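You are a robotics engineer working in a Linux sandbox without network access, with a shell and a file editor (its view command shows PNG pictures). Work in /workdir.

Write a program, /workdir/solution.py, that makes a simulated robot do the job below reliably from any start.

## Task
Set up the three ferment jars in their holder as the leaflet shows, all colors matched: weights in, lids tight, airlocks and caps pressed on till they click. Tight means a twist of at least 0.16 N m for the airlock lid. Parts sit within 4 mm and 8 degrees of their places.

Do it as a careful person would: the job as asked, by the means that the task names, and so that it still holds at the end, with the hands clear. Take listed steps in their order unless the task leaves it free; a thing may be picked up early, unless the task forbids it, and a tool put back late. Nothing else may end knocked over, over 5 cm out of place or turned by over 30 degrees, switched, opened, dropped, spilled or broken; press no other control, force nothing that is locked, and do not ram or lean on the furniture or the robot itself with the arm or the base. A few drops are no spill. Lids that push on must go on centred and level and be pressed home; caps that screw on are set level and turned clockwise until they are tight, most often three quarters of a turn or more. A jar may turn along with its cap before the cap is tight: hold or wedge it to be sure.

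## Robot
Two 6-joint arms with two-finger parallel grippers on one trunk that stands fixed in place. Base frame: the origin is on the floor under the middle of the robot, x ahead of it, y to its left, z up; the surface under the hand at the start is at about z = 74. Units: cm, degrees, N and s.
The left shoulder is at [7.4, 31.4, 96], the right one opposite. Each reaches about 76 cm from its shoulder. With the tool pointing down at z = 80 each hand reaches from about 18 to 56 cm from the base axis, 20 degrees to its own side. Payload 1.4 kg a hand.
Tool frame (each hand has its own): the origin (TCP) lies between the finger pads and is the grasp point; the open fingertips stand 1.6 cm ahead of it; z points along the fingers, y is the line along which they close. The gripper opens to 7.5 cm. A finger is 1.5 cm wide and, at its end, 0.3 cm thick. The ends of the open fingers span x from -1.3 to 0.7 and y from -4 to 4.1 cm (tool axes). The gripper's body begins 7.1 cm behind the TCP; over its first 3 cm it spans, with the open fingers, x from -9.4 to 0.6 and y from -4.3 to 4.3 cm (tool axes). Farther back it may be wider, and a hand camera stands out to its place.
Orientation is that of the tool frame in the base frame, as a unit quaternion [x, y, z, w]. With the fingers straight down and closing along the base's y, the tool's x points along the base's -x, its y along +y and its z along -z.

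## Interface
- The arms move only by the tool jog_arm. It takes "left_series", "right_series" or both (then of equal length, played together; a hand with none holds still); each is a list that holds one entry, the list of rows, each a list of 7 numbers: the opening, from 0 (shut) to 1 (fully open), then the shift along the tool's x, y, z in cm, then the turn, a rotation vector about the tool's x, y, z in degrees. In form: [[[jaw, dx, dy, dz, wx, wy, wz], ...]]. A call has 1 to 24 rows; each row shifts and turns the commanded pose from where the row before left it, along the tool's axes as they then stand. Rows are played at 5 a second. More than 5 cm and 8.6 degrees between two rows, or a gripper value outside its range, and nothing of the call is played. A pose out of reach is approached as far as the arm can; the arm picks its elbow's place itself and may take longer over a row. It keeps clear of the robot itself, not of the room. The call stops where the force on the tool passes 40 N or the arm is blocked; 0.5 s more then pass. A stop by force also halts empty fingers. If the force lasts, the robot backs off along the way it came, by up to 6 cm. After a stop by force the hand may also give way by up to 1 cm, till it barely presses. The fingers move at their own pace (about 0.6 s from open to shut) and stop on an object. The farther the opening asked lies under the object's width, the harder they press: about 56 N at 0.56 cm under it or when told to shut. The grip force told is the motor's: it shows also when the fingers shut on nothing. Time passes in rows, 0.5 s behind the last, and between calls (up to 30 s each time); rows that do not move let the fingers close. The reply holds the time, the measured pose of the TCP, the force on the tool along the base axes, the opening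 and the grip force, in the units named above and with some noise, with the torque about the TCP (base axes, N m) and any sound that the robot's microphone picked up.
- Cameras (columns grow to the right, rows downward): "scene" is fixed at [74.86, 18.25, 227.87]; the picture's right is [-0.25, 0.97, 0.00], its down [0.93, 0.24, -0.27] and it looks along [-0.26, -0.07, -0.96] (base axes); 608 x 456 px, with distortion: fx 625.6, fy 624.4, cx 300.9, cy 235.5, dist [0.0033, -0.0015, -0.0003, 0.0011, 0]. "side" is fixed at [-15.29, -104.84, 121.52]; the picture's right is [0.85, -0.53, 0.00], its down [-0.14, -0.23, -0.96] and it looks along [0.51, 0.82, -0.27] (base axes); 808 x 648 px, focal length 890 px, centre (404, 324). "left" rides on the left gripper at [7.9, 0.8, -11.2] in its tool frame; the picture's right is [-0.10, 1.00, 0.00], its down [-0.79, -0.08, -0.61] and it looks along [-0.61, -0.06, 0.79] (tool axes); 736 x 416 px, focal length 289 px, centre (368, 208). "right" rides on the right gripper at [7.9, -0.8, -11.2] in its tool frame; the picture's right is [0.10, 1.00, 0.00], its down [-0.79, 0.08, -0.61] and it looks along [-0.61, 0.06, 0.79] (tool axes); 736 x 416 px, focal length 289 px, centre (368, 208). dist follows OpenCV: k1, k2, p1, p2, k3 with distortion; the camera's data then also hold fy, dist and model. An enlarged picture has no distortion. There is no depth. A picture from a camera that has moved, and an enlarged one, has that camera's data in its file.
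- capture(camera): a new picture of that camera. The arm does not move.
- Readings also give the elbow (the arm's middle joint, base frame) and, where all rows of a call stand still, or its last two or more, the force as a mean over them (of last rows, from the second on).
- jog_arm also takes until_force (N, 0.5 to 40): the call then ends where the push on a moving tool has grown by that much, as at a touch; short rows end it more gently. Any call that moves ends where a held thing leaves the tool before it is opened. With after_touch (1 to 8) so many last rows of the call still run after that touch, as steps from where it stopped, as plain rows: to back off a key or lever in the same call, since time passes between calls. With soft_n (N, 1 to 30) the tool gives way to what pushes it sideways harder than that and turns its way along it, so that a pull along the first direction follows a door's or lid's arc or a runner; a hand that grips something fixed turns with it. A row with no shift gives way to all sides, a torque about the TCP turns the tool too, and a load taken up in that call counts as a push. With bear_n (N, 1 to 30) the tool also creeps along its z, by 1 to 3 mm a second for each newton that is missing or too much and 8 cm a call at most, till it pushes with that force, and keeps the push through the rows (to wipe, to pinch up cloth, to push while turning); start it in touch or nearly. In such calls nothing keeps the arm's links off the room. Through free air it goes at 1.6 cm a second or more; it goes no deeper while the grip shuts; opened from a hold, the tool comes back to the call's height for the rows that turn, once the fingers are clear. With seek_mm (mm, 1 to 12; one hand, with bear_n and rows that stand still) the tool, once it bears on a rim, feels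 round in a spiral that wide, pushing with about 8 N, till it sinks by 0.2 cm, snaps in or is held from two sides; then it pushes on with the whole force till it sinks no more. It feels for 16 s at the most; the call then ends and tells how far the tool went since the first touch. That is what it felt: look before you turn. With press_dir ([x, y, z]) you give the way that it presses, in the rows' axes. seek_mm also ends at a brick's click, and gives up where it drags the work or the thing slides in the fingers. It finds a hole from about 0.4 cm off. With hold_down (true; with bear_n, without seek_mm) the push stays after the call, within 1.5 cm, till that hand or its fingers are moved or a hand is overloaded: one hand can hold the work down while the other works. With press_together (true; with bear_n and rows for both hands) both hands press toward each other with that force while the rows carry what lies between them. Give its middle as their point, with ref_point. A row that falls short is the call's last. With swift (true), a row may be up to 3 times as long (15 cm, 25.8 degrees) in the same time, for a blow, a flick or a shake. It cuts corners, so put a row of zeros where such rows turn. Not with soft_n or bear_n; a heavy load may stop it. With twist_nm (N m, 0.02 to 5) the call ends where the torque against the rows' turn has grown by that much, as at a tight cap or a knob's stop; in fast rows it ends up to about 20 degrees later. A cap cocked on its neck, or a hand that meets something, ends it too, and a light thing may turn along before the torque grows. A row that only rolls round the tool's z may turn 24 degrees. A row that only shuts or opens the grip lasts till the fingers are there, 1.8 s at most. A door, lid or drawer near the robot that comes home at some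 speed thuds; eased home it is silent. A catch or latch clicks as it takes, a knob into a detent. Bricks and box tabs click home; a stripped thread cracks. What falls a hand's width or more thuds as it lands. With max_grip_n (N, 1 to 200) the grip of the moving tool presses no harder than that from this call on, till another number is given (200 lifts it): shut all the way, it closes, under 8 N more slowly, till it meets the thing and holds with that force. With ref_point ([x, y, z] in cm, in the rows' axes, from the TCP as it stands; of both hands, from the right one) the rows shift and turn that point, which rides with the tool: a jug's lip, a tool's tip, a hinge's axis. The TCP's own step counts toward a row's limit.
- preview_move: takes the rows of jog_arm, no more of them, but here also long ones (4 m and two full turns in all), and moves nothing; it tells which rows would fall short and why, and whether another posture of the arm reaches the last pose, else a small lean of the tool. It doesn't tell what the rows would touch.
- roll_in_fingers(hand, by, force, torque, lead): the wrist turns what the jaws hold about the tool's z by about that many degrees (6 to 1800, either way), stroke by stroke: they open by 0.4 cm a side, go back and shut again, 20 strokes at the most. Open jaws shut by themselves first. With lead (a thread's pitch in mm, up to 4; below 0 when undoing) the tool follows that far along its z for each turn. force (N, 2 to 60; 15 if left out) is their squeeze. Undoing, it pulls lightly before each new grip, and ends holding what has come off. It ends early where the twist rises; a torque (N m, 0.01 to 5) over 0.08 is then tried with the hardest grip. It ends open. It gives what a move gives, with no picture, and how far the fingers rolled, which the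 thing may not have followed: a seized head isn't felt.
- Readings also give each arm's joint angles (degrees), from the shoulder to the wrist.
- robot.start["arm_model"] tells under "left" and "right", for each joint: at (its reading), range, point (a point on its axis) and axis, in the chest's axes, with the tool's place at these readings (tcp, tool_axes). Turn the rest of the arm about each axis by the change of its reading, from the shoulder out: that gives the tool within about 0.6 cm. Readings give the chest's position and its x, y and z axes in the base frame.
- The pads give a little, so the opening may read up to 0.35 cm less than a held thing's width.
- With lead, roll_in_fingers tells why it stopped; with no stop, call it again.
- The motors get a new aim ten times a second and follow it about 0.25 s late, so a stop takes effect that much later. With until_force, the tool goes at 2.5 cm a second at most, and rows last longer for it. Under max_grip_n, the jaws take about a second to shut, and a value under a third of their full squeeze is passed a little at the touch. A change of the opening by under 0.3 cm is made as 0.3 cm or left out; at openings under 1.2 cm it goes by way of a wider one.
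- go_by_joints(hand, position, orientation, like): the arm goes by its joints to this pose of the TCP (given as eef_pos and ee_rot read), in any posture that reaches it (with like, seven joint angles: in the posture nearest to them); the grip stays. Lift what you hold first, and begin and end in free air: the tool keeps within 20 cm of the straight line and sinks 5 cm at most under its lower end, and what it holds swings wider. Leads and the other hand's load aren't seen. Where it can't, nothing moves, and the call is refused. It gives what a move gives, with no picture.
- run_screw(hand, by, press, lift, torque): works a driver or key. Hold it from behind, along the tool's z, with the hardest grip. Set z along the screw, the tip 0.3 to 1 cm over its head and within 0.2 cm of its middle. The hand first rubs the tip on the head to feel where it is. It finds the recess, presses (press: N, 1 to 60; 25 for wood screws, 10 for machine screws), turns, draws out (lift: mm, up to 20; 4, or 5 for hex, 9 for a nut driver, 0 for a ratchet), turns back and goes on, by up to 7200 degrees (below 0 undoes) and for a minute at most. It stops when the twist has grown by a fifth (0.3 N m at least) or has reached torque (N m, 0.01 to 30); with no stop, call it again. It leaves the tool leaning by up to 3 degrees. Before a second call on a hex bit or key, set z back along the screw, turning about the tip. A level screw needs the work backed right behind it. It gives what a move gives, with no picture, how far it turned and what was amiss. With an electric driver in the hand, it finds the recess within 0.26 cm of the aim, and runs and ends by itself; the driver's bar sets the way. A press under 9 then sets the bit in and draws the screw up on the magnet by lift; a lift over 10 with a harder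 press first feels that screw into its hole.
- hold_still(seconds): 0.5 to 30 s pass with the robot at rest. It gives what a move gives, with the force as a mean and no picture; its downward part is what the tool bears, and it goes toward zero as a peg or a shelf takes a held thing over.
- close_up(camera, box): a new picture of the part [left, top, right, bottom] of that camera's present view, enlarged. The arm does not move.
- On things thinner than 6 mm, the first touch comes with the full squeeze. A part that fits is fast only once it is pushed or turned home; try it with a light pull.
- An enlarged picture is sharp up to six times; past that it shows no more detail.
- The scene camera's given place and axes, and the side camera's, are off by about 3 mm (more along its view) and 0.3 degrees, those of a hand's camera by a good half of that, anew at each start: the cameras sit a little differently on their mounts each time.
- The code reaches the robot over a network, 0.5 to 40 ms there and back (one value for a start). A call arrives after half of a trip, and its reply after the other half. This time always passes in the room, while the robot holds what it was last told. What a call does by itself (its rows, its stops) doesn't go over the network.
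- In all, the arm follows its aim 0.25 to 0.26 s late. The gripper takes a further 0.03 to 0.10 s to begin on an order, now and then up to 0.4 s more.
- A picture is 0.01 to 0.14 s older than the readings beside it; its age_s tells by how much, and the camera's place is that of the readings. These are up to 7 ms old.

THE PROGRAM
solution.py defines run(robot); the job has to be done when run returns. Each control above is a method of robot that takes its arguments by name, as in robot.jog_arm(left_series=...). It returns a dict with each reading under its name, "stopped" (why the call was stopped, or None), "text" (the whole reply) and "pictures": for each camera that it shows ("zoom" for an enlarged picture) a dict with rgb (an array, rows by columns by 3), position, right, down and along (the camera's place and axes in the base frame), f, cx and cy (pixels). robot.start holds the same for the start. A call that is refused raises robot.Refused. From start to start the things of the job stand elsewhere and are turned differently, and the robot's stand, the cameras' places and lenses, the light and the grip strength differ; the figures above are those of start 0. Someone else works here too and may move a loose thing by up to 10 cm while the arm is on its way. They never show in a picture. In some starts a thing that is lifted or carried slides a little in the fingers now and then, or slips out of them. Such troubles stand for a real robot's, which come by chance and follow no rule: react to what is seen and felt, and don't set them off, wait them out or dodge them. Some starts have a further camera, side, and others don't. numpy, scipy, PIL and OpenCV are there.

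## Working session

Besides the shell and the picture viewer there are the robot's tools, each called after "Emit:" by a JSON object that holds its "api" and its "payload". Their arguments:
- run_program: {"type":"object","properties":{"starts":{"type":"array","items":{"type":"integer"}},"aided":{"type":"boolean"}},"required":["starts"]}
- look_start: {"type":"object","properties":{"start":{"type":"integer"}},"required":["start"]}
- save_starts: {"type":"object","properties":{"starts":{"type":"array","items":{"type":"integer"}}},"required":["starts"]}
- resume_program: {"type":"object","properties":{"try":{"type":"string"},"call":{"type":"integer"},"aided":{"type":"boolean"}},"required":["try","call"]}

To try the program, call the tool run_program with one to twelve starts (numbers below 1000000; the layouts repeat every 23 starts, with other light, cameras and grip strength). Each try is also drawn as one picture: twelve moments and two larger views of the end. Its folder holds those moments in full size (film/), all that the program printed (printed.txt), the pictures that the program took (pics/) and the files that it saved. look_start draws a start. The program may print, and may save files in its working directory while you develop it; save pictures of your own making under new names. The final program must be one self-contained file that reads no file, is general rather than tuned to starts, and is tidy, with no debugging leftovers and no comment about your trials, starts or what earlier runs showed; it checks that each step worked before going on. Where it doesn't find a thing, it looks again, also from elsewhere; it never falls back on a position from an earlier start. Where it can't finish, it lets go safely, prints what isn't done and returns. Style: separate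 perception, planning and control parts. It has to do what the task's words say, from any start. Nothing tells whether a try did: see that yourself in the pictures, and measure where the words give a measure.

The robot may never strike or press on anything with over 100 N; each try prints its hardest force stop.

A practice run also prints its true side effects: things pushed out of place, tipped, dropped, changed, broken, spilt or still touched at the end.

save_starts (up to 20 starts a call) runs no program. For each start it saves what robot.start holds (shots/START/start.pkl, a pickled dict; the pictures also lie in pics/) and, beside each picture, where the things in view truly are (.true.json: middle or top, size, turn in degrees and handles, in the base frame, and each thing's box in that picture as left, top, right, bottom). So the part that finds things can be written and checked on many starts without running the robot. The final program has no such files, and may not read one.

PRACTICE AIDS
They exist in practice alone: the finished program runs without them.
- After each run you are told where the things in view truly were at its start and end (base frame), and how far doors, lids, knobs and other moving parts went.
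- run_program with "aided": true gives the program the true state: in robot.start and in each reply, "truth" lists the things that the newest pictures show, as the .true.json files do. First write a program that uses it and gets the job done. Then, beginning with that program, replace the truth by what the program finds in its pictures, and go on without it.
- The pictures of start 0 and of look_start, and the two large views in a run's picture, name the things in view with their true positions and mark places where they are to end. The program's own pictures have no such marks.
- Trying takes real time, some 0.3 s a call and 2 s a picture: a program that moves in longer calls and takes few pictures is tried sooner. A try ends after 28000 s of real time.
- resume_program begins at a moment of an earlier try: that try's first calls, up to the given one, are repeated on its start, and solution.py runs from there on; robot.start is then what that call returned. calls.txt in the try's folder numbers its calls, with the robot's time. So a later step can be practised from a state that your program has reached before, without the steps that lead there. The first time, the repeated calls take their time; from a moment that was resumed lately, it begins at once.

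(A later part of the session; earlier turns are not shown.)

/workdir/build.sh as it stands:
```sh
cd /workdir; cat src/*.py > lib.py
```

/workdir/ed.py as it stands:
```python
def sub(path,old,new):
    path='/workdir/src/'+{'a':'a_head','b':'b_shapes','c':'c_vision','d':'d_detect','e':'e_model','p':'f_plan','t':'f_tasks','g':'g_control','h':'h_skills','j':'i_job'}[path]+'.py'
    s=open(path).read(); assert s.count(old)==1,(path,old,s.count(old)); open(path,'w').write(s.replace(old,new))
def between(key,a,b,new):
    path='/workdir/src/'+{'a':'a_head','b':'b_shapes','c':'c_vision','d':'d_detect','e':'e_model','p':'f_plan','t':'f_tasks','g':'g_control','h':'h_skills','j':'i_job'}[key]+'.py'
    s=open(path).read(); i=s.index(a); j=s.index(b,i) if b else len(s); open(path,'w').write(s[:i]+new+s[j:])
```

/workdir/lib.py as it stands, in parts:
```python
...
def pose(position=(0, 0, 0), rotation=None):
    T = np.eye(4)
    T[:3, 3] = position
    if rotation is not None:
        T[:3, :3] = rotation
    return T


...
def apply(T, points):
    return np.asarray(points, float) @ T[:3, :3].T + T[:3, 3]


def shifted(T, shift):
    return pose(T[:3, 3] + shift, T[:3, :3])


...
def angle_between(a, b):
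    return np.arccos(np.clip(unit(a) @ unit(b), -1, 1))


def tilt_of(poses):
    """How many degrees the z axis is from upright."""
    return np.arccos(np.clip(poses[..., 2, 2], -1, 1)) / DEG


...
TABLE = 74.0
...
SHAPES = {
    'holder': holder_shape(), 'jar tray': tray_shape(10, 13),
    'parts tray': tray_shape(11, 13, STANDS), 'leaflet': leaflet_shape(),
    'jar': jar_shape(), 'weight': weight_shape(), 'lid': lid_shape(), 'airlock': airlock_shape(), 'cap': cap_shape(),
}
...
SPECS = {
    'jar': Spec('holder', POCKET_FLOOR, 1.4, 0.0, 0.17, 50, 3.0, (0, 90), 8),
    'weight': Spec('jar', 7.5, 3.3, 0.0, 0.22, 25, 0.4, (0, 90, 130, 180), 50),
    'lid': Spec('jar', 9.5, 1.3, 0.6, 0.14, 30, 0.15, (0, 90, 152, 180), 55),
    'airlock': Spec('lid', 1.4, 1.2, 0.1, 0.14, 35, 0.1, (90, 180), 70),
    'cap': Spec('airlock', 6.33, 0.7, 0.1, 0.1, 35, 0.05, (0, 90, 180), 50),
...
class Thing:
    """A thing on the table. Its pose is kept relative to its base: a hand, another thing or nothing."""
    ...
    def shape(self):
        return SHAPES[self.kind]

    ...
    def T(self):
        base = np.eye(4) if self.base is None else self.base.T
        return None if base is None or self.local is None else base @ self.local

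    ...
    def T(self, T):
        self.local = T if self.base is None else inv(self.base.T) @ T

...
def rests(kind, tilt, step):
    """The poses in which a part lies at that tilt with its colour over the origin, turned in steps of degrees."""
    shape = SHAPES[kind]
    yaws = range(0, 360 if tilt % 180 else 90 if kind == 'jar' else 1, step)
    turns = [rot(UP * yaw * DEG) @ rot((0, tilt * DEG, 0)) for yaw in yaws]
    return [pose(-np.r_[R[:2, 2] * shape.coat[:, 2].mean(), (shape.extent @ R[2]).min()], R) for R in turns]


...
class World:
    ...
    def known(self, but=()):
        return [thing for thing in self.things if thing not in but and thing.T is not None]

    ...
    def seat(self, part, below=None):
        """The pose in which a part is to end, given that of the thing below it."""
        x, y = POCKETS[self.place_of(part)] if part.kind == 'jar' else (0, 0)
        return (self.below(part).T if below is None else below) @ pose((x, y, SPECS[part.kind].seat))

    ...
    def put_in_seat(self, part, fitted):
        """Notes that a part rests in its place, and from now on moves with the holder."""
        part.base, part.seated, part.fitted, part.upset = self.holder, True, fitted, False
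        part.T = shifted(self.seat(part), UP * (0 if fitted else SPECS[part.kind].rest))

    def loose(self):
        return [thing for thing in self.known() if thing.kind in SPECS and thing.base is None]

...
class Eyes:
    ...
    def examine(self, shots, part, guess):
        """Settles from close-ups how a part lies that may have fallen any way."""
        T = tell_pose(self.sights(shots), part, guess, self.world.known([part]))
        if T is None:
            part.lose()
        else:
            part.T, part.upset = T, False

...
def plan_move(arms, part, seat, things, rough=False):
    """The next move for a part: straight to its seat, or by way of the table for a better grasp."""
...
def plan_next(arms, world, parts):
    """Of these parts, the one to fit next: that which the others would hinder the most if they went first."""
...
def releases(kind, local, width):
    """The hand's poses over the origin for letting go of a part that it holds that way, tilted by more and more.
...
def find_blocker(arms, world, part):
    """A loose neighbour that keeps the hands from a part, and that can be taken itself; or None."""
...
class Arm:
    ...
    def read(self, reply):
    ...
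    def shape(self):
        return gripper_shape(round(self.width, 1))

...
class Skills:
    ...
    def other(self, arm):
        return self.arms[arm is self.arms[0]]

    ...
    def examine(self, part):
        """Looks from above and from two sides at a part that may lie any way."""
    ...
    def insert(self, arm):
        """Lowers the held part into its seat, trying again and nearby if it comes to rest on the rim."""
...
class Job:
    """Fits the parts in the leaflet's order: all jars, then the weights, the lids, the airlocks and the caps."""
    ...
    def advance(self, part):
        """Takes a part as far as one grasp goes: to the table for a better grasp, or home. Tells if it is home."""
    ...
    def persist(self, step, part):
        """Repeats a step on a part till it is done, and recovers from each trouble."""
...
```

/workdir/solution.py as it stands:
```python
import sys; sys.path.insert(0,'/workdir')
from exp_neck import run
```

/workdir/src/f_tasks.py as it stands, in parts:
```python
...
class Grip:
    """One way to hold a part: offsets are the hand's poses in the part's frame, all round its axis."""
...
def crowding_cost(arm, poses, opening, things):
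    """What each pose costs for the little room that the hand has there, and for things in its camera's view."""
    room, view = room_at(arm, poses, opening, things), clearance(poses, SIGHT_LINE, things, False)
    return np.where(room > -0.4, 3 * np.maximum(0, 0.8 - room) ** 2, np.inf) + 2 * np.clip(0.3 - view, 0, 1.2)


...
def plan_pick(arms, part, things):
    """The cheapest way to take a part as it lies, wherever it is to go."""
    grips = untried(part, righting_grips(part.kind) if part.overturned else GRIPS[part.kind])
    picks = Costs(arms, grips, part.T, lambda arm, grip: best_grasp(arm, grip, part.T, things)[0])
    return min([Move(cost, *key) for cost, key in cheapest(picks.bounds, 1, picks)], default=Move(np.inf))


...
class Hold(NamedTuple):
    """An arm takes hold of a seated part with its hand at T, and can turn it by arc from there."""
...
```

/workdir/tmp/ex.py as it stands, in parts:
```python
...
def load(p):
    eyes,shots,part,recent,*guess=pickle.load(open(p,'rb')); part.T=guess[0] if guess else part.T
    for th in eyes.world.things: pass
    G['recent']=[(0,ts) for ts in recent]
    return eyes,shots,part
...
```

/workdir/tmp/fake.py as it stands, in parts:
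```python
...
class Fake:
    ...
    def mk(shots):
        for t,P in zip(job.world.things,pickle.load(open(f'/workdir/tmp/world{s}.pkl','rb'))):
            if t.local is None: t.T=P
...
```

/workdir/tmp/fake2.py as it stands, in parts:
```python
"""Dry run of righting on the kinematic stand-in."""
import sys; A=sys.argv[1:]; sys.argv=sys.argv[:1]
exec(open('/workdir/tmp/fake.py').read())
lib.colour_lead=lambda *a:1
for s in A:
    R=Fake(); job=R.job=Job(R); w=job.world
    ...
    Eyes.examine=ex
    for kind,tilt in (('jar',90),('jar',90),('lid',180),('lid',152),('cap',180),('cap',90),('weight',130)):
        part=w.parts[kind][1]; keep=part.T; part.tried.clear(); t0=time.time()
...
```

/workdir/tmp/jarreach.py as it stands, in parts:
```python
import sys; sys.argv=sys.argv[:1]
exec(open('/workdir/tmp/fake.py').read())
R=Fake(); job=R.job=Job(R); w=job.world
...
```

Emit:
{"api": "run_program", "payload": {"starts": [173,175,177,179,181], "aided": true}}

```text
start 173: the program ran to its end; ended at 169 s after 100 calls; force stops 0; side effects: none; picture: runs/036_start173/film.png
truly, at the start (base frame, cm): jar holder middle [47.7, 2.1, 74.9], turned -8.0 degrees; cabbage ferment jar middle [51.3, 40.5, 80.2], turned 116.0 degrees; pickling weight middle [46.9, 53.3, 76.0], turned -143.0 degrees; beet ferment jar middle [61.2, 28.9, 80.2], turned -138.0 degrees; pickling weight middle [66.3, 40.9, 75.4], turned 12.0 degrees; carrot ferment jar middle [57.9, 51.9, 80.2], turned -133.0 degrees; pickling weight middle [51.2, 31.1, 76.2], turned -178.0 degrees; airlock lid middle [54.0, -30.5, 76.1], turned 90.0 degrees; airlock middle [60.7, -16.4, 76.4], turned -121.0 degrees; airlock cap middle [45.5, -17.8, 75.5], turned 108.0 degrees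; airlock lid middle [54.0, -12.5, 76.1], turned 90.0 degrees; airlock middle [71.9, -23.1, 75.6], turned 178.0 degrees; airlock cap middle [46.3, -32.2, 75.5], turned -154.0 degrees; airlock lid middle [54.0, -21.5, 76.1], turned 90.0 degrees; airlock middle [62.0, -30.5, 78.7], turned 90.0 degrees; airlock cap middle [45.9, -9.6, 75.5], turned -56.0 degrees
truly, at the end (base frame, cm): jar holder middle [47.7, 2.1, 74.9], turned -8.0 degrees; cabbage ferment jar middle [47.7, 35.5, 80.2], turned 120.0 degrees; pickling weight middle [46.9, 53.3, 76.0], turned -143.0 degrees; beet ferment jar middle [61.2, 28.9, 80.2], turned -138.0 degrees; pickling weight middle [66.3, 40.9, 75.4], turned 12.0 degrees; carrot ferment jar middle [35.1, 44.6, 79.4], turned -81.0 degrees; pickling weight middle [51.2, 31.0, 76.2], turned -178.0 degrees; airlock lid middle [54.0, -30.5, 76.1], turned 90.0 degrees; airlock middle [60.7, -16.4, 76.4], turned -121.0 degrees; airlock cap middle [45.5, -17.8, 75.5], turned 108.0 degrees; airlock lid middle [54.0, -12.5, 76.1], turned 90.0 degrees; airlock middle [71.9, -23.1, 75.6], turned 178.0 degrees; airlock cap middle [46.3, -32.2, 75.5], turned -154.0 degrees; airlock lid middle [54.0, -21.5, 76.1], turned 90.0 degrees; airlock middle [62.0, -30.5, 78.7], turned 90.0 degrees; airlock cap middle [45.9, -9.6, 75.5], turned -56.0 degrees
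orange jar tilt 1 at [35.04 44.33 79.69] [0.01 0.01 1.  ] est-true [-0.06 -0.27  0.29] tilt 1/0
upset stopped in row 7 (left hand): the held thing left the tool; the commanded pose is now the measured one
Not done: green jar, purple jar, orange jar, weight, weight, weight, green lid, purple lid, orange lid, green airlock, purple airlock, orange airlock, green cap, purple cap, orange cap.

start 175: the program ran to its end; ended at 379 s after 224 calls; force stops 0; side effects: none; picture: runs/036_start175/film.png
truly, at the start (base frame, cm): jar holder middle [53.0, 20.6, 74.9], turned 4.0 degrees; cabbage ferment jar middle [53.6, 45.0, 80.2], turned -89.0 degrees; pickling weight middle [41.1, 56.0, 76.2], turned -40.0 degrees; beet ferment jar middle [60.1, 34.5, 79.9], turned -117.0 degrees; pickling weight middle [43.4, 46.5, 76.2], turned -24.0 degrees; carrot ferment jar middle [54.9, 55.7, 80.2], turned 83.0 degrees; pickling weight middle [38.8, 36.8, 76.2], turned 45.0 degrees; airlock lid middle [47.4, -27.3, 76.1], turned -97.0 degrees; airlock middle [60.5, -3.7, 76.3], turned 64.0 degrees; airlock cap middle [41.0, -16.5, 75.5], turned 90.0 degrees; airlock lid middle [49.2, -3.0, 76.0], turned 27.0 degrees; airlock middle [56.5, -21.9, 76.4], turned -107.0 degrees; airlock cap middle [39.8, -22.7, 75.5], turned 42.0 degrees; airlock lid middle [48.0, -16.0, 76.1], turned 169.0 degrees; airlock middle [57.0, -25.5, 78.7], turned 90.0 degrees; airlock cap middle [38.5, -6.7, 75.5], turned 61.0 degrees
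truly, at the end (base frame, cm): jar holder middle [53.0, 20.6, 74.9], turned 4.0 degrees; cabbage ferment jar middle [53.6, 45.0, 80.2], turned -89.0 degrees; pickling weight middle [41.1, 56.0, 76.2], turned -40.0 degrees; beet ferment jar middle [34.1, 46.5, 79.4], turned 54.0 degrees; pickling weight middle [43.4, 46.5, 76.2], turned -24.0 degrees; carrot ferment jar middle [28.8, 4.4, 79.4], turned -29.0 degrees; pickling weight middle [38.8, 36.8, 76.2], turned 45.0 degrees; airlock lid middle [47.4, -27.3, 76.1], turned -97.0 degrees; airlock middle [60.5, -3.7, 76.3], turned 64.0 degrees; airlock cap middle [41.0, -16.5, 75.5], turned 90.0 degrees; airlock lid middle [49.2, -3.0, 76.0], turned 27.0 degrees; airlock middle [56.5, -21.9, 76.4], turned -107.0 degrees; airlock cap middle [39.8, -22.7, 75.5], turned 42.0 degrees; airlock lid middle [48.0, -16.0, 76.1], turned 169.0 degrees; airlock middle [57.0, -25.5, 78.7], turned 90.0 degrees; airlock cap middle [38.5, -6.7, 75.5], turned 61.0 degrees
purple jar tilt 1 at [33.96 46.49 79.51] [ 0.   -0.01  1.  ] est-true [-0.14 -0.01  0.11] tilt 1/0
orange jar tilt 89 at [29.1   8.26 76.83] [0.95 0.32 0.01] est-true [ 0.1   0.06 -0.07] tilt 89/90
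orange jar: the fingers closed to 6.4 cm on the orange jar
orange jar tilt 91 at [29.01  8.53 76.9 ] [ 0.95  0.31 -0.01] est-true [0.11 0.43 0.  ] tilt 91/90
orange jar tilt 90 at [28.9  13.65 76.91] [-0.31 -0.95  0.  ] est-true [-0.   -0.05  0.01] tilt 90/90
orange jar tilt 1 at [28.89  4.54 79.24] [0.02 0.02 1.  ] est-true [ 0.09  0.14 -0.16] tilt 1/0
Not done: green jar, purple jar, orange jar, weight, weight, weight, green lid, purple lid, orange lid, green airlock, purple airlock, orange airlock, green cap, purple cap, orange cap.

start 177: the program crashed; ended at 339 s after 194 calls; force stops 0; side effects: none; picture: runs/036_start177/film.png
truly, at the start (base frame, cm): jar holder middle [48.1, 15.4, 74.9], turned -174.0 degrees; cabbage ferment jar middle [61.9, 43.8, 79.8], turned 14.0 degrees; pickling weight middle [58.5, 56.7, 76.2], turned -93.0 degrees; beet ferment jar middle [56.1, 35.2, 80.2], turned 71.0 degrees; pickling weight middle [42.7, 40.8, 76.2], turned 160.0 degrees; carrot ferment jar middle [50.8, 52.2, 80.2], turned -3.0 degrees; pickling weight middle [44.8, 32.8, 76.2], turned 85.0 degrees; airlock lid middle [49.0, -25.5, 76.1], turned 90.0 degrees; airlock middle [57.5, -11.3, 76.4], turned -68.0 degrees; airlock cap middle [58.1, -2.9, 75.3], turned -138.0 degrees; airlock lid middle [49.0, -7.5, 76.1], turned 90.0 degrees; airlock middle [57.0, -16.5, 78.7], turned 90.0 degrees; airlock cap middle [39.6, -27.4, 75.5], turned -97.0 degrees; airlock lid middle [49.0, -16.5, 76.1], turned 90.0 degrees; airlock middle [57.0, -25.5, 78.7], turned 90.0 degrees; airlock cap middle [40.4, -10.5, 75.5], turned 123.0 degrees
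truly, at the end (base frame, cm): jar holder middle [48.1, 15.4, 74.9], turned -174.0 degrees; cabbage ferment jar middle [29.4, 51.2, 79.4], turned 118.0 degrees; pickling weight middle [58.5, 56.7, 76.2], turned -93.0 degrees; beet ferment jar middle [29.5, 39.8, 76.9], turned 63.0 degrees; pickling weight middle [42.7, 40.8, 76.2], turned 160.0 degrees; carrot ferment jar middle [50.8, 52.2, 80.2], turned -3.0 degrees; pickling weight middle [44.8, 32.8, 76.2], turned 85.0 degrees; airlock lid middle [49.0, -25.5, 76.1], turned 90.0 degrees; airlock middle [57.5, -11.3, 76.4], turned -68.0 degrees; airlock cap middle [58.1, -2.9, 75.3], turned -138.0 degrees; airlock lid middle [49.0, -7.5, 76.1], turned 90.0 degrees; airlock middle [57.0, -16.5, 78.7], turned 90.0 degrees; airlock cap middle [39.6, -27.4, 75.5], turned -97.0 degrees; airlock lid middle [49.0, -16.5, 76.1], turned 90.0 degrees; airlock middle [57.0, -25.5, 78.7], turned 90.0 degrees; airlock cap middle [40.4, -10.5, 75.5], turned 123.0 degrees
green jar tilt 90 at [29.04 50.44 76.78] [-0.49  0.87 -0.01] est-true [ 0.14 -0.46 -0.12] tilt 90/90
green jar: the fingers closed to 6.3 cm on the green jar
green jar tilt 90 at [28.88 50.42 76.93] [-0.49  0.87  0.01] est-true [-0.02 -0.38  0.03] tilt 90/90
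green jar tilt 90 at [26.2  53.46 76.77] [ 0.62 -0.78  0.01] est-true [ 0.   -0.54 -0.13] tilt 90/90
green jar tilt 1 at [29.23 50.55 79.33] [ 0.01 -0.01  1.  ] est-true [-0.17 -0.65 -0.07] tilt 1/0
purple jar tilt 90 at [29.71 39.36 76.86] [ 0.89 -0.45 -0.01] est-true [ 0.21 -0.44 -0.04] tilt 90/90
purple jar: the purple jar needs another grasp
purple jar tilt 90 at [29.85 39.81 77.1 ] [ 0.89 -0.46  0.  ] est-true [0.35 0.01 0.2 ] tilt 90/90
Not done: green jar, purple jar, orange jar, weight, weight, weight, green lid, purple lid, orange lid, green airlock, purple airlock, orange airlock, green cap, purple cap, orange cap.
Traceback (most recent call last):
  File "/workdir/exp_neck.py", line 23, in run
    job.persist(step,part)
    ~~~~~~~~~~~^^^^^^^^^^^
  File "/workdir/exp_full.py", line 47, in fit_
    _fit(self,step,part)
    ~~~~^^^^^^^^^^^^^^^^
  File "/workdir/lib.py", line 2768, in persist
    if step(part):
       ~~~~^^^^^^
  File "/workdir/exp_neck.py", line 22, in step
    job.advance(part); lean[0]=False
    ~~~~~~~~~~~^^^^^^
  File "/workdir/lib.py", line 2728, in advance
    if move.arm is None and (blocker := find_blocker(self.arms, world, part)):
                                        ~~~~~~~~~~~~^^^^^^^^^^^^^^^^^^^^^^^^
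  File "/workdir/lib.py", line 1922, in find_blocker
    near = [other for other in near if plan_pick(arms, other, world.known([other])).arm is not None]
                                       ~~~~~~~~~^^^^^^^^^^^^^^^^^^^^^^^^^^^^^^^^^^^
  File "/workdir/lib.py", line 1904, in plan_pick
    picks = Costs(arms, grips, part.T, lambda arm, grip: best_grasp(arm, grip, part.T, things)[0])
  File "/workdir/lib.py", line 1772, in __init__
    poses = T @ np.concatenate([grip.offsets for grip in grips])
                ~~~~~~~~~~~~~~^^^^^^^^^^^^^^^^^^^^^^^^^^^^^^^^^^
ValueError: need at least one array to concatenate

start 179: the program ran to its end; ended at 834 s after 520 calls; force stops 0; side effects: none; picture: runs/036_start179/film.png
truly, at the start (base frame, cm): jar holder middle [42.5, 11.5, 74.9], turned 146.0 degrees; cabbage ferment jar middle [53.6, 40.0, 80.2], turned 110.0 degrees; pickling weight middle [41.7, 50.7, 76.2], turned -109.0 degrees; beet ferment jar middle [54.8, 31.8, 80.2], turned -93.0 degrees; pickling weight middle [45.4, 37.4, 76.2], turned -39.0 degrees; carrot ferment jar middle [50.5, 49.8, 80.2], turned -105.0 degrees; pickling weight middle [48.1, 28.4, 76.2], turned 85.0 degrees; airlock lid middle [48.0, -28.3, 76.1], turned 87.0 degrees; airlock middle [56.9, -10.7, 78.7], turned 87.0 degrees; airlock cap middle [40.4, -19.0, 75.5], turned 87.0 degrees; airlock lid middle [48.9, -10.4, 76.1], turned 87.0 degrees; airlock middle [63.7, -20.1, 75.6], turned -1.0 degrees; airlock cap middle [40.0, -28.0, 75.5], turned 87.0 degrees; airlock lid middle [48.4, -19.3, 76.1], turned 87.0 degrees; airlock middle [64.0, -31.1, 75.6], turned 177.0 degrees; airlock cap middle [39.0, -12.7, 75.5], turned -150.0 degrees
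truly, at the end (base frame, cm): jar holder middle [42.5, 11.5, 74.9], turned 146.0 degrees; cabbage ferment jar middle [28.8, -5.0, 76.9], turned -150.0 degrees; pickling weight middle [41.7, 50.7, 76.2], turned -109.0 degrees; beet ferment jar middle [54.8, 31.8, 80.2], turned -93.0 degrees; pickling weight middle [45.4, 37.4, 76.2], turned -39.0 degrees; carrot ferment jar middle [28.9, 50.8, 79.4], turned -120.0 degrees; pickling weight middle [48.1, 28.4, 76.2], turned 85.0 degrees; airlock lid middle [48.0, -28.3, 76.1], turned 87.0 degrees; airlock middle [56.9, -10.7, 78.7], turned 87.0 degrees; airlock cap middle [40.4, -19.0, 75.5], turned 87.0 degrees; airlock lid middle [48.9, -10.4, 76.1], turned 87.0 degrees; airlock middle [63.7, -20.1, 75.6], turned -1.0 degrees; airlock cap middle [40.0, -28.0, 75.5], turned 87.0 degrees; airlock lid middle [48.4, -19.3, 76.1], turned 87.0 degrees; airlock middle [64.0, -31.1, 75.6], turned 177.0 degrees; airlock cap middle [39.0, -12.7, 75.5], turned -150.0 degrees
orange jar tilt 91 at [28.59 50.66 76.88] [-0.5   0.87 -0.01] est-true [ 0.09 -0.14 -0.02] tilt 91/90
orange jar: the fingers closed to 6.3 cm on the orange jar
orange jar tilt 90 at [28.6  51.13 77.06] [-0.49  0.87  0.01] est-true [0.   0.33 0.16] tilt 90/90
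orange jar tilt 90 at [25.58 53.27 76.71] [ 0.6  -0.8  -0.01] est-true [ 0.28 -0.03 -0.19] tilt 90/90
orange jar: the orange jar has turned in the fingers
orange jar tilt 1 at [29.11 50.82 79.28] [-0.01 -0.    1.  ] est-true [ 0.21  0.02 -0.12] tilt 1/0
green jar tilt 91 at [29.23 39.39 77.02] [ 0.51 -0.86 -0.01] est-true [-0.07  0.09  0.12] tilt 91/90
green jar tilt 92 at [29.18 35.73 76.73] [-0.37  0.93 -0.03] est-true [ 0.08  0.03 -0.17] tilt 92/90
green jar tilt 90 at [28.37  4.84 76.72] [-0.87 -0.5   0.  ] est-true [ 0.17 -0.06 -0.18] tilt 90/90
green jar tilt 89 at [29.97  5.93 76.7 ] [-0.87 -0.5   0.01] est-true [ 0.17 -0.07 -0.2 ] tilt 89/90
green jar tilt 90 at [28.68  4.79 76.68] [-0.5  -0.87  0.  ] est-true [-0.02 -0.01 -0.22] tilt 90/90
green jar tilt 90 at [28.8  -5.26 76.66] [-0.5   0.87  0.  ] est-true [ 0.3   0.14 -0.24] tilt 90/90
green jar: stopped in row 5 (left hand): the held thing left the tool; the commanded pose is now the measured one
green jar tilt 91 at [28.52 -5.34 76.8 ] [-0.51  0.86 -0.01] est-true [ 0.12  0.26 -0.1 ] tilt 91/90
green jar tilt 90 at [28.59  5.23 76.67] [-0.5  -0.87  0.  ] est-true [ 0.09  0.13 -0.23] tilt 90/90
green jar tilt 90 at [28.34 -5.02 76.74] [-0.5   0.87  0.  ] est-true [ 0.14  0.18 -0.16] tilt 90/90
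green jar tilt 90 at [28.75  5.01 76.7 ] [-0.5  -0.87  0.  ] est-true [ 0.15  0.11 -0.2 ] tilt 90/90
green jar tilt 90 at [28.75 -4.95 76.8 ] [-0.5   0.87  0.01] est-true [ 0.05  0.15 -0.1 ] tilt 90/90
green jar tilt 90 at [28.73  4.7  76.74] [-0.5  -0.87  0.  ] est-true [ 0.03  0.1  -0.16] tilt 90/90
Giving up the green jar could not be fitted
Not done: green jar, purple jar, orange jar, weight, weight, weight, green lid, purple lid, orange lid, green airlock, purple airlock, orange airlock, green cap, purple cap, orange cap.

start 181: the program ran to its end; ended at 590 s after 324 calls; force stops 0; side effects: none; picture: runs/036_start181/film.png
truly, at the start (base frame, cm): jar holder middle [50.2, 4.0, 74.9], turned 0.0 degrees; cabbage ferment jar middle [56.9, 33.8, 80.2], turned 174.0 degrees; pickling weight middle [46.5, 48.7, 76.1], turned -97.0 degrees; beet ferment jar middle [57.7, 22.7, 80.2], turned -39.0 degrees; pickling weight middle [44.9, 36.8, 76.2], turned -124.0 degrees; carrot ferment jar middle [59.2, 46.9, 80.2], turned -2.0 degrees; pickling weight middle [45.3, 28.8, 76.2], turned 83.0 degrees; airlock lid middle [52.7, -36.2, 76.1], turned 88.0 degrees; airlock middle [64.3, -11.8, 75.6], turned 173.0 degrees; airlock cap middle [45.0, -27.0, 75.5], turned 88.0 degrees; airlock lid middle [53.2, -18.2, 76.1], turned 88.0 degrees; airlock middle [61.0, -27.5, 78.7], turned 88.0 degrees; airlock cap middle [44.7, -36.0, 75.5], turned 88.0 degrees; airlock lid middle [52.1, -26.2, 76.1], turned -67.0 degrees; airlock middle [60.4, -33.0, 76.4], turned -70.0 degrees; airlock cap middle [43.8, -17.6, 75.5], turned -22.0 degrees
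truly, at the end (base frame, cm): jar holder middle [50.2, 4.0, 74.9], turned 0.0 degrees; cabbage ferment jar middle [56.9, 33.8, 80.2], turned 174.0 degrees; pickling weight middle [46.5, 48.7, 76.1], turned -97.0 degrees; beet ferment jar middle [29.7, -5.8, 79.4], turned 148.0 degrees; pickling weight middle [44.9, 36.8, 76.2], turned -124.0 degrees; carrot ferment jar middle [59.2, 46.9, 80.2], turned -2.0 degrees; pickling weight middle [45.3, 28.8, 76.2], turned 83.0 degrees; airlock lid middle [52.7, -36.2, 76.1], turned 88.0 degrees; airlock middle [64.3, -11.8, 75.6], turned 173.0 degrees; airlock cap middle [45.0, -27.0, 75.5], turned 88.0 degrees; airlock lid middle [53.2, -18.2, 76.1], turned 88.0 degrees; airlock middle [61.0, -27.5, 78.7], turned 88.0 degrees; airlock cap middle [44.7, -36.0, 75.5], turned 88.0 degrees; airlock lid middle [52.1, -26.2, 76.1], turned -67.0 degrees; airlock middle [60.4, -33.0, 76.4], turned -70.0 degrees; airlock cap middle [43.8, -17.6, 75.5], turned -22.0 degrees
purple jar tilt 90 at [34.32 20.23 76.8 ] [ 0.5   0.87 -0.01] est-true [-0.28  0.13 -0.1 ] tilt 90/90
purple jar: the fingers closed to 6.3 cm on the purple jar
purple jar tilt 89 at [34.25 20.31 76.99] [0.51 0.86 0.01] est-true [-0.25  0.21  0.09] tilt 89/90
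purple jar tilt 90 at [35.21 24.39 76.8 ] [-0.35 -0.94 -0.01] est-true [-0.29 -0.01 -0.1 ] tilt 90/90
purple jar: the purple jar has moved
purple jar: lost
purple jar tilt 93 at [31.04 35.28 76.57] [ 0.18  0.98 -0.05] est-true [ 0.14  2.58 -0.33] tilt 93/90
purple jar: the purple jar is not where it was
purple jar: lost
purple jar tilt 90 at [30.57 32.67 76.75] [-0.19 -0.98 -0.  ] est-true [-0.33 -0.03 -0.15] tilt 90/90
purple jar tilt 1 at [29.5  -5.72 79.3 ] [0.01 0.01 1.  ] est-true [-0.2   0.08 -0.1 ] tilt 1/0
Not done: green jar, purple jar, orange jar, weight, weight, weight, green lid, purple lid, orange lid, green airlock, purple airlock, orange airlock, green cap, purple cap, orange cap.
```

```bash
cd /workdir && cp tmp/solution_v11.py solution.py; grep "HOLD\|spot tilt" runs/036_start179/dev.txt | tail -12 | cut -c1-110; grep -n "^def rests_near" -A22 src/*.py | cut -d- -f3-; grep -n "^def rests(" -A12 src/*.py | cut -d- -f3-; grep -h "HOLD.*h9.7" -A14 runs/036_start175/dev.txt | grep "HOLD\|centre_f\|shut\|PRINT" | cut -c1-200
```

```text
[388 624s] HOLD green jar left h5.2 t-90 at [31.27 -9.99 76.86]
[400 654s]   spot tilt 90 hand 0
[409 667s] HOLD green jar right h5.2 t-90 at [31.28  9.91 76.65]
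[421 686s]   spot tilt 91 hand 2
[430 700s] HOLD green jar left h5.2 t-90 at [31.04 -9.7  76.72]
[442 718s]   spot tilt 90 hand 0
[451 732s] HOLD green jar right h5.2 t-90 at [31.43  9.69 76.68]
[466 752s]   spot tilt 90 hand 0
[475 765s] HOLD green jar left h5.2 t-90 at [31.43 -9.64 76.77]
[488 783s]   spot tilt 90 hand 0
[497 798s] HOLD green jar right h5.2 t-90 at [31.41  9.39 76.71]
[509 816s]   spot tilt 90 hand 0
src/e_model.py:248:def rests_near(shape, T, known):
    """How a thing would come to rest at T, and how it would if the edge of a board were a little elsewhere."""
    boards = [other for other in known if other.kind in BOARD_SIZES]
    nudges = [np.zeros(3)] + [0.6 * level(a * DEG) for a in range(0, 360, 90)]
    return [shifted(resting_pose(shape, shifted(T, nudge), boards), -nudge) for nudge in nudges]


def find_part(sights, thing, known):
    """Looks for a thing among what the known things leave unexplained. Gives its pose, or None."""
    doubt, effort = ((0.5, 0.4, 7, 8), 10) if thing.upset else ((0.35, 0.15, 3, 7), 4)
    best, tried = (-np.inf, None), []
    for score, T, in_stand in likely_poses(sights, thing, known):
        if (score + 0.65) / 2 < best[0] or len(tried) >= 3 * effort:
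            break
        if sum(np.linalg.norm(T[:2, 3] - other[:2, 3]) < 4.5 for other in tried) >= effort and not in_stand:
            continue
        for rest in [T] if in_stand else rests_near(thing.shape, T, known):
            if all(apart(thing.kind, rest, other) for other in tried):
                tried.append(rest)
                views = clearest_views([sight.shot.view(known) for sight in sights], thing.shape, rest)
                fit = search_pose(views, thing.shape, rest, pose_doubt(thing, rest, *doubt), 0.3, 1, 100 * effort)
                misses = sum(np.linalg.norm(fit.T[:3, 3] - miss) < 1.5 for miss in thing.misses)
                if score + fit.merit > 0.4 and colour_lead(sights, thing, fit.T, known) > -0.03:
src/e_model.py:197:def rests(kind, tilt, step):
    """The poses in which a part lies at that tilt with its colour over the origin, turned in steps of degrees."""
    shape = SHAPES[kind]
    yaws = range(0, 360 if tilt % 180 else 90 if kind == 'jar' else 1, step)
    turns = [rot(UP * yaw * DEG) @ rot((0, tilt * DEG, 0)) for yaw in yaws]
    return [pose(-np.r_[R[:2, 2] * shape.coat[:, 2].mean(), (shape.extent @ R[2]).min()], R) for R in turns]


def pose_doubt(thing, T, shift, height, tilt, yaw):
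    """The information matrix for a thing at about T. A round thing's turn about its axis is left alone."""
    if abs(T[2, 2]) > 0.7:
        turn = spread(1, (tilt, tilt, yaw if thing.kind == 'jar' else 0.5), T[:3, :3])
    else:
[133 227s] HOLD orange jar left h9.7 t-90 at [23.98  6.54 76.76]
[147 261s]    centre_fingers orange jar shift [0.03 0.43 0.1 ] miss [-0.19  0.03  0.27] turn 1.4 q [  50.   49.   91.   70.  100. -107.]
[148 263s] PRINT orange jar: the fingers closed to 6.4 cm on the orange jar
[151 267s] PRINT orange jar tilt 91 at [29.01  8.53 76.9 ] [ 0.95  0.31 -0.01] est-true [0.11 0.43 0.  ] tilt 91/90
[151 267s] HOLD orange jar left h9.7 t-90 at [23.87  6.86 76.98]
[173 283s]    centre_fingers orange jar shift [-0.49  1.09 -0.13] miss [ 0.05 -0.1   0.39] turn 1.8 q [  51.   54.   85.   77.  102. -105.]
[174 284s]    shut orange jar w 5.61 grip 54.8 est-true [ 0.18 -0.24 -0.03] tilt 91/90
```

```bash
cd /workdir && for d in runs/036_start*; do grep -h "HOLD.*h9.7" -A40 $d/dev.txt | grep "HOLD\|shut\|closed\|another\|spot tilt\|turned in" | cut -c1-100 | sed 's/ at \[.*//; s/est-true.*//' | awk '/HOLD/{printf "\n"} {$1="";$2=""; printf "%s |", $0}' | grep h9.7; done; grep -n "^def resting_pose" -A26 src/*.py | cut -d- -f3-
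```

```text
  HOLD orange jar left h9.7 t-90 |  PRINT orange jar: the fingers closed to 6.4 cm on the orange jar |
  HOLD orange jar left h9.7 t-90 |  shut orange jar w 5.61 grip 54.8 |  spot tilt 90 hand 2 |
  HOLD green jar left h9.7 t-90 |  PRINT green jar: the fingers closed to 6.3 cm on the green jar |
  HOLD green jar left h9.7 t-75 |  shut green jar w 5.00 grip 49.7 |  spot tilt 91 hand 16 |
  HOLD purple jar right h9.7 t-75 |  PRINT purple jar: the purple jar needs another grasp |
  HOLD orange jar left h9.7 t-90 |  PRINT orange jar: the fingers closed to 6.3 cm on the orange jar |
  HOLD orange jar left h9.7 t-75 |  shut orange jar w 5.20 grip 44.2 |  spot tilt 91 hand 16 |
  HOLD green jar left h9.7 t-90 |  shut green jar w 5.59 grip 43.9 |  spot tilt 90 hand 0 |
  HOLD purple jar left h9.7 t-90 |  PRINT purple jar: the fingers closed to 6.3 cm on the purple jar |
  HOLD purple jar left h9.7 t-75 |  shut purple jar w 5.00 grip 49.8 |  spot tilt 91 hand 16 |
src/e_model.py:181:def resting_pose(shape, T, boards):
    """The pose near T in which the thing's middle lies lowest: level, or tipped over the edge of a board."""
    middle = apply(T, shape.middle)
    points = apply(T, shape.skin) - middle
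    points = points[points[:, 2] < points[:, 2].min() + 1.3]
    ground = ground_height(points + middle, boards)
    if np.ptp(ground) == 0:
        return shifted(T, UP * (ground[0] - points[:, 2].min() - middle[2]))
    points = points[::len(points) // 250 + 1]
    tips = np.array([np.zeros(3)] + [level(a * DEG) * tip * DEG for tip in range(3, 25, 3) for a in range(0, 360, 30)])
    moved = points @ Rotation.from_rotvec(tips).as_matrix().transpose(0, 2, 1)
    heights = (ground_height(moved + middle, boards) - moved[..., 2]).max(1)
    best = (heights + 0.1 * np.linalg.norm(tips, axis=1)).argmin()
    return shifted(turned(T, tips[best], middle), UP * (heights[best] - middle[2]))


def rests(kind, tilt, step):
    """The poses in which a part lies at that tilt with its colour over the origin, turned in steps of degrees."""
    shape = SHAPES[kind]
    yaws = range(0, 360 if tilt % 180 else 90 if kind == 'jar' else 1, step)
    turns = [rot(UP * yaw * DEG) @ rot((0, tilt * DEG, 0)) for yaw in yaws]
    return [pose(-np.r_[R[:2, 2] * shape.coat[:, 2].mean(), (shape.extent @ R[2]).min()], R) for R in turns]


def pose_doubt(thing, T, shift, height, tilt, yaw):
    """The information matrix for a thing at about T. A round thing's turn about its axis is left alone."""
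    if abs(T[2, 2]) > 0.7:
```

```bash
cd /workdir && cat > tmp/ed4.py <<'E'
import sys
sys.path.insert(0,'/workdir')
from ed import sub, between
sub('t','''    necks = [Grip(kind, 9.7, 5.15, tilt, turn, final=False)
             for tilt in (45, -45, -60, -75, -90) for''','''    necks = [Grip(kind, 9.8, 5.15, tilt, turn, final=False)
             for tilt in (45, -45, -60, -75) for''')
between('t','''    poses, totals = np.concatenate(poses), np.concatenate(totals)
''','class Hold(','''    poses, totals = np.concatenate(poses), np.concatenate(totals)
    best, again = (np.inf, None), {}
    for i in np.argsort(totals)[:1000]:
        if totals[i] < best[0] - 0.05 and len(again) < 40:
            cost = totals[i] + crowding_cost(arm, poses[i:i + 1], arm.grip.width + 1.2, things)[0]
            spot, key = poses[i] @ part.local, i % (12 * len(places))
            if cost < best[0] and Thing(part.kind, T=spot).overturned:
                if key not in again:
                    again[key] = next_grasp_cost(arm, part.kind, spot, things)
                cost += again[key]
            best = min(best, (cost, spot), key=first)
    return best[1]


''')
sub('t','def plan_set_down(','''def next_grasp_cost(arm, kind, spot, things):
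    """What it costs to take an overturned part again that is let go at this pose."""
    tilt = min(SPECS[kind].tilts, key=lambda tilt: abs(tilt - tilt_of(spot)))
    rest = min(rests(kind, tilt, 10), key=lambda T: angle_between(T[:3, 2], spot[:3, 2]))
    place = np.r_[apply(spot, SHAPES[kind].middle)[:2], TABLE]
    return min(plan_pick([arm], Thing(kind, T=shifted(rest, place)), things).cost, 15)


def plan_set_down(''')
sub('t','''    poses, totals = [], []
    for i, yaw in itertools.product(np.argsort(costs)[:16], range(0, 360, 30)):''','''    poses, totals, yaws = [], [], range(0, 360, 30)
    for i, yaw in itertools.product(np.argsort(costs)[:16], yaws):''')
sub('t','i % (12 * len(places))','i % (len(yaws) * len(places))')
E
python tmp/ed4.py && sh build.sh && sed -n '/^def plan_set_down/,/^class Hold/p' src/f_tasks.py; export OMP_NUM_THREADS=1 OPENBLAS_NUM_THREADS=1; (timeout 550 python tmp/fake2.py 18t 4t 9t > tmp/g1.txt 2>&1 & timeout 550 python tmp/fake2.py 19t 13t 2t > tmp/g2.txt 2>&1; wait; cat tmp/g1.txt tmp/g2.txt | grep -v "examined\|PUTAWAY" | cut -c1-170)
```

```text
def plan_set_down(arm, things):
    """The pose in which the arm best leaves what it holds on the table, handy for the next grasp; or None."""
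    part = arm.held
    hands, costs = releases(part.kind, part.local, arm.grip.width)
    places, crowding = free_places(things)
    outward = (places - arm.chain.points[0]) * (1, 1, 0)
    handy = (crowding + 0.02 * np.linalg.norm(places - part.T[:3, 3], axis=1)
             + ((np.linalg.norm(outward, axis=1) - 33) / 15) ** 2)
    poses, totals, yaws = [], [], range(0, 360, 30)
    for i, yaw in itertools.product(np.argsort(costs)[:16], yaws):
        poses.append(moved(np.tile(turned(hands[i], UP * yaw * DEG, np.zeros(3)), (len(places), 1, 1)), places))
        axis = (poses[-1][0] @ part.local)[:3, 2]
        totals.append(costs[i] + handy + 0.5 * (unit(outward) @ axis) ** 2 + reach_cost(arm, poses[-1], 2.5))
    poses, totals = np.concatenate(poses), np.concatenate(totals)
    best, again = (np.inf, None), {}
    for i in np.argsort(totals)[:1000]:
        if totals[i] < best[0] - 0.05 and len(again) < 40:
            cost = totals[i] + crowding_cost(arm, poses[i:i + 1], arm.grip.width + 1.2, things)[0]
            spot, key = poses[i] @ part.local, i % (len(yaws) * len(places))
            if cost < best[0] and Thing(part.kind, T=spot).overturned:
                if key not in again:
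                    again[key] = next_grasp_cost(arm, part.kind, spot, things)
                cost += again[key]
            best = min(best, (cost, spot), key=first)
    return best[1]


class Hold(NamedTuple):
18t jar 90 at [39. -1.] axis [ 0.7 -0.7] 0@[34.  1.] 8s
18t jar 90 at [27. -0.] axis [ 0.5 -0.9] 0@[29. -4.] 5s
18t lid 180 at [32. 50.] axis [0. 0.] 93@[29. 50.] 15@[29. 50.] 10s
18t lid 152 at [32. 30.] axis [ 0.5 -0.1] 55@[29. 50.] 13s
18t cap 180 at [37. 30.] axis [0. 0.] 93@[29. 50.] 12@[29. 50.] 13s
18t cap 90 at [ 31. -31.] axis [-0.5  0.9] 15@[29. -0.] 7s
18t weight 130 at [45. 40.] axis [-0.5 -0.5] 47@[29. 50.] 15s
4t jar 90 at [38. 50.] axis [-0.3 -1. ] 2@[34. 50.] 4s
4t jar 90 at [25. 53.] axis [ 0.9 -0.5] 1@[29. 50.] 6s
4t lid 180 at [36.  0.] axis [0. 0.] 92@[34. -5.] 13@[29.  5.] 18s
4t lid 152 at [30. 25.] axis [-0.4 -0.2] 91@[ 34. -10.] 6@[29.  6.] 19s
4t cap 180 at [39. 35.] axis [0. 0.] 92@[39. 35.] 14@[39. 35.] 12s
4t cap 90 at [34.  4.] axis [0.3 1. ] 9@[29. 11.] 5s
4t weight 130 at [31.  5.] axis [0.7 0.2] 49@[29. 10.] 12s
9t jar 90 at [35. 37.] axis [-0.9  0.5] 90@[36. 41.] 1@[34. 50.] 13s
9t jar 90 at [34.  7.] axis [0.9 0.5] 1@[29.  4.] 6s
9t lid 180 at [34. 15.] axis [0. 0.] 93@[34. 25.] 2@[28. -5.] 11s
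9t lid 152 at [35. 45.] axis [-0.1 -0.5] 54@[34. 40.] 9s
9t cap 180 at [34. 35.] axis [0. 0.] 93@[34. 40.] 20@[34. 45.] 13s
9t cap 90 at [32. -4.] axis [ 0.3 -1. ] 14@[29. -5.] 8s
9t weight 130 at [ 39. -35.] axis [ 0.5 -0.5] 50@[ 39. -35.] 11s
19t jar 90 at [39.  3.] axis [-0.9 -0.5] 2@[28. -5.] 7s
19t jar 90 at [ 33. -19.] axis [-0.7  0.7] 3@[ 49. -35.] 5s
19t lid 180 at [38.  0.] axis [0. 0.] 93@[39. 20.] 2@[28. -5.] 14s
19t lid 152 at [42. 50.] axis [-0.1  0.5] 55@[39. 40.] 9s
19t cap 180 at [41. 30.] axis [0. 0.] 92@[39. 25.] 14@[39. 25.] 14s
19t cap 90 at [40. 45.] axis [-0.9  0.5] 9@[34. 44.] 4s
19t weight 130 at [42.  1.] axis [-0.4 -0.7] 47@[ 34. -10.] 16s
13t jar 90 at [50. 49.] axis [ 0.7 -0.7] 90@[32. 46.] 1@[29. 50.] 14s
13t jar 90 at [25. 44.] axis [1.  0.3] 1@[29. 51.] 8s
13t lid 180 at [ 40. -15.] axis [0. 0.] 91@[34. 10.] 2@[29. -4.] 19s
13t lid 152 at [49. 20.] axis [0.5 0.1] 92@[34. 10.] 2@[29. -4.] 17s
13t cap 180 at [49. 20.] axis [0. 0.] 92@[29. 50.] 12@[29. 50.] 16s
13t cap 90 at [50. 50.] axis [0.7 0.7] 40@[29. 50.] 9s
13t weight 130 at [50. 40.] axis [-0.7  0.2] 130@[51. 40.] 47@[34. 10.] 28s
2t jar 90 at [33. -5.] axis [ 0.5 -0.9] 0@[29. -4.] 6s
2t jar 90 at [43. 36.] axis [-0.7  0.7] 1@[39. 35.] 5s
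2t lid 180 at [ 53. -10.] axis [0. 0.] 92@[34. 15.] 15@[34. 15.] 15s
2t lid 152 at [50. 50.] axis [-0.4 -0.2] 89@[34. 50.] 9@[34. 50.] 12s
2t cap 180 at [ 36. -15.] axis [0. 0.] 92@[ 34. -20.] 20@[ 34. -15.] 16s
2t cap 90 at [32. 29.] axis [0.5 0.9] 15@[39. 25.] 7s
2t weight 130 at [ 37. -21.] axis [0.  0.8] 47@[34. 15.] 16s
```

```bash
cd /workdir && python - <<'E'
import sys
sys.path.insert(0,'/workdir')
from ed import sub
sub('t','''            if cost < best[0] and Thing(part.kind, T=spot).overturned:''','''            if cost < best[0] and abs(tilt_of(spot) - spec.tilts[0]) > spec.tipping:''')
sub('t','''    part = arm.held
    hands, costs = releases(''','''    part, spec = arm.held, SPECS[arm.held.kind]
    hands, costs = releases(''')
E
sh build.sh; cat > tmp/case179.py <<'E'
import sys; sys.argv=sys.argv[:1]
exec(open('/workdir/tmp/fake2.py').read().split('for s in A:')[0].replace('A=sys.argv[1:];',''))
src=open('/workdir/tmp/fake2.py').read()
body=src[src.index('for s in A:'):src.index('    for kind,tilt in')]
A=['18t']; exec(body)
green,purple,orange=w.parts['jar']
def lay(part,xy,axis):
    T=min(rests('jar',90,5),key=lambda T:angle_between(T[:3,2],np.r_[axis,0])); part.T=shifted(T,np.r_[np.array(xy)-apply(T,part.shape.middle)[:2],TABLE]); part.upset=True
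orange.T=pose((29,51,74))
for xy,axis in (((28.7,5),(-.5,-.87)),((28.7,-5),(-.5,.87)),((66,55),(-.3,.9)),((64,15),(.2,1))):
    lay(green,xy,axis); green.tried.clear(); out=[]
    for _ in range(6):
        if green.upset: job.skills.examine(green)
        if not green.overturned: break
        try: job.advance(green); out.append('%.0f@%s'%(tilt_of(green.T),green.T[:2,3].round()))
        except Trouble as t: out.append(str(t))
    print('CASE',xy,*out,flush=True)
A=['13t']; exec(body)
green,purple,orange=w.parts['jar']; w.put_in_seat(orange,True); lay(purple,(68.7,26.5),(.95,-.3))
job.persist(job.advance,purple); print('CASE 174',[p.fitted for p in w.parts['jar']])
E
export OMP_NUM_THREADS=1 OPENBLAS_NUM_THREADS=1; (python tmp/case179.py 2>&1 | grep -v examined | cut -c1-170 & python tmp/fake.py 19t 4t 2>&1 | grep -v "^  turn.*; *$" | cut -c1-150; wait)
```

```text
  PUTAWAY green jar left [34. 14.] [ 29. -11.] 4
CASE (28.7, 5) 4@[ 29. -11.]
  PUTAWAY green jar right [ 34. -14.] [34.  1.] 4
CASE (28.7, -5) 4@[34.  1.]
  PUTAWAY green jar left [70. 45.] [39. 40.] 91
  PUTAWAY green jar left [39. 40.] [49. 46.] 0
CASE (66, 55) 91@[39. 40.] 0@[49. 46.]
  PUTAWAY green jar left [62.  4.] [24. -4.] 90
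  PUTAWAY green jar left [24. -4.] [29. -6.] 0
CASE (64, 15) 90@[24. -4.] 0@[29. -6.]
  PUTAWAY purple jar left [59. 30.] [37. 14.] 91
  PUTAWAY purple jar left [37. 14.] [29.  4.] 1
CASE 174 [False, True, True]
  PUTAWAY purple airlock left [58. 11.] [39. 28.] 90
  turn left 35 130 J3 63;  turn left 30 150 J3 66;  turn left 10 180 J3 59;All three jars are set up.
19t 649 calls 3323 rows 237 pics sim 989 s cpu 106
  PUTAWAY purple airlock left [60.  7.] [31.  8.] 91
  turn left 55 110 J3 64;  turn left 30 150 J3 62;  turn left 10 180 J3 91;All three jars are set up.
4t 619 calls 3175 rows 231 pics sim 944 s cpu 106
```

```bash
cd /workdir && python - <<'E'
import sys
sys.path.insert(0,'/workdir')
from ed import sub, between
between('t','def find_blocker(','def next_grasp_cost(','''def find_blocker(arms, world, part):
    """A loose neighbour that makes a part much harder to take, and is easier to take itself; or None."""
    def cost(thing, without=()):
        return plan_pick(arms, thing, world.known([thing, *without])).cost

    now = cost(part)
    near = sorted((other for other in world.loose() if other is not part),
                  key=lambda other: np.linalg.norm(other.T[:3, 3] - part.T[:3, 3]))
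    near = [other for other in near[:8] if cost(other) < now]
    return next((other for i, other in enumerate(near) if cost(part, near[:i + 1]) < now - 3), None)


''')
sub('t','REGRASP_COST = 1.5\n','REGRASP_COST, AWKWARD_COST = 1.5, 8.0\n')
sub('j','if move.arm is None and (blocker :=','if move.cost > AWKWARD_COST and (blocker :=')
E
sh build.sh; sed -i 's/^A=\[.18t.\]; exec(body)/A=["18t"]; exec(body); _fb=lib.find_blocker/' tmp/case179.py; cat > tmp/costs.py <<'E'
import sys; A=sys.argv[1:]; sys.argv=sys.argv[:1]
exec(open('/workdir/tmp/fake.py').read())
for s in A:
    R=Fake(); job=R.job=Job(R); w=job.world
    for t,P in zip(w.things,pickle.load(open(f'/workdir/tmp/world{s}.pkl','rb'))): t.T=P
    out=[]
    for parts in w.parts.values():
        while todo:=[p for p in parts if not p.fitted]:
            p=plan_next(job.arms,w,todo); m=plan_move(job.arms,p,w.seat(p),w.known([p]),True)
            out.append('%.1f'%m.cost+(' [%s by %s]'%(p,find_blocker(job.arms,w,p)) if m.cost>6 else '')); w.put_in_seat(p,True)
    print(s,*out,flush=True)
E
export OMP_NUM_THREADS=1 OPENBLAS_NUM_THREADS=1; (python tmp/case179.py 2>&1 | grep CASE | cut -c1-170; python tmp/costs.py 0t 1t 2t 3t 4t 5t 6t 7t 8t ) & python tmp/costs.py 9t 10t 11t 12t 13t 14t 15t 16t 17t 18t 19t 20t 21t 22t; wait
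```

```text
9t 0.3 0.2 0.1 0.4 0.1 0.1 1.6 0.2 0.2 1.7 1.4 0.8 0.2 1.5 0.2
10t 0.1 0.1 0.1 0.1 0.2 0.1 0.0 0.0 0.0 0.8 0.8 0.9 0.0 0.0 0.1
11t 0.1 0.0 0.1 0.2 0.1 0.1 1.2 0.2 0.1 0.7 1.2 1.5 0.1 0.5 0.1
12t 0.2 0.1 0.0 0.4 0.4 0.1 0.2 0.1 0.0 0.3 1.1 0.8 0.2 0.1 0.0
CASE (28.7, 5) 4@[ 29. -11.]
CASE (28.7, -5) 4@[34.  1.]
CASE (66, 55) 91@[39. 40.] 0@[49. 46.]
CASE (64, 15) 90@[24. -4.] 0@[29. -6.]
CASE 174 [True, True, True]
13t 0.2 0.1 0.0 0.5 0.2 0.1 0.5 0.1 0.0 1.0 0.7 2.3 0.3 0.3 0.0
0t 0.1 0.0 0.1 0.1 0.1 0.1 0.3 0.1 0.0 0.7 0.7 0.9 0.0 0.4 0.1
14t 0.2 0.1 0.0 0.3 0.1 0.1 0.2 0.0 0.5 1.3 1.6 0.9 0.2 0.2 0.1
15t 0.1 0.1 0.1 0.2 0.1 0.1 0.3 0.1 0.2 1.0 0.5 0.8 0.1 0.4 0.1
1t 0.2 0.1 0.1 0.2 0.1 0.1 0.4 0.2 0.3 0.4 0.8 2.0 0.1 0.6 0.2
16t 0.1 0.0 0.0 0.2 0.1 0.1 1.5 0.1 0.1 0.4 0.1 0.9 0.2 0.5 0.0
2t 0.2 0.1 0.2 0.3 0.1 0.1 1.2 0.2 0.0 1.2 1.8 0.8 0.4 0.3 0.1
17t 0.1 0.1 0.1 0.1 0.1 0.1 0.2 0.0 0.0 0.1 0.9 0.8 0.1 0.1 0.0
3t 0.0 0.1 0.0 0.1 0.2 0.1 0.2 0.0 0.0 0.2 0.1 0.0 0.1 0.1 0.0
18t 0.0 0.0 0.0 0.1 0.1 0.1 0.1 0.1 0.1 1.3 0.2 2.0 0.2 0.2 0.0
4t 0.2 0.1 0.1 0.3 0.1 0.1 1.2 0.2 0.2 1.2 3.7 2.3 0.2 0.3 0.2
19t 0.2 0.1 0.1 0.2 0.1 0.1 0.2 0.1 1.5 2.4 2.1 5.0 0.1 0.3 0.1
5t 0.3 0.1 0.2 0.1 0.1 0.1 0.2 0.0 1.3 1.2 1.8 1.8 0.0 0.1 0.0
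20t 0.2 0.1 0.1 0.4 0.1 0.1 0.4 0.1 0.0 1.3 0.2 0.8 0.3 0.2 0.1
6t 0.3 0.1 0.3 0.6 0.2 0.1 1.6 0.4 0.1 2.7 1.1 0.2 0.3 0.6 0.0
21t 0.4 0.1 0.1 0.7 0.3 0.1 0.4 0.1 0.0 2.3 2.1 0.8 1.0 0.2 0.0
7t 0.1 0.1 0.0 0.1 0.1 0.1 0.2 0.0 0.0 0.3 2.0 0.6 0.1 0.1 0.0
22t 0.1 0.0 0.1 0.2 0.1 0.1 0.2 0.1 0.0 0.3 0.1 1.1 0.2 0.1 0.0
8t 0.2 0.1 0.1 0.7 0.2 0.1 0.6 0.1 0.0 2.2 0.4 2.0 1.7 0.2 0.0
```

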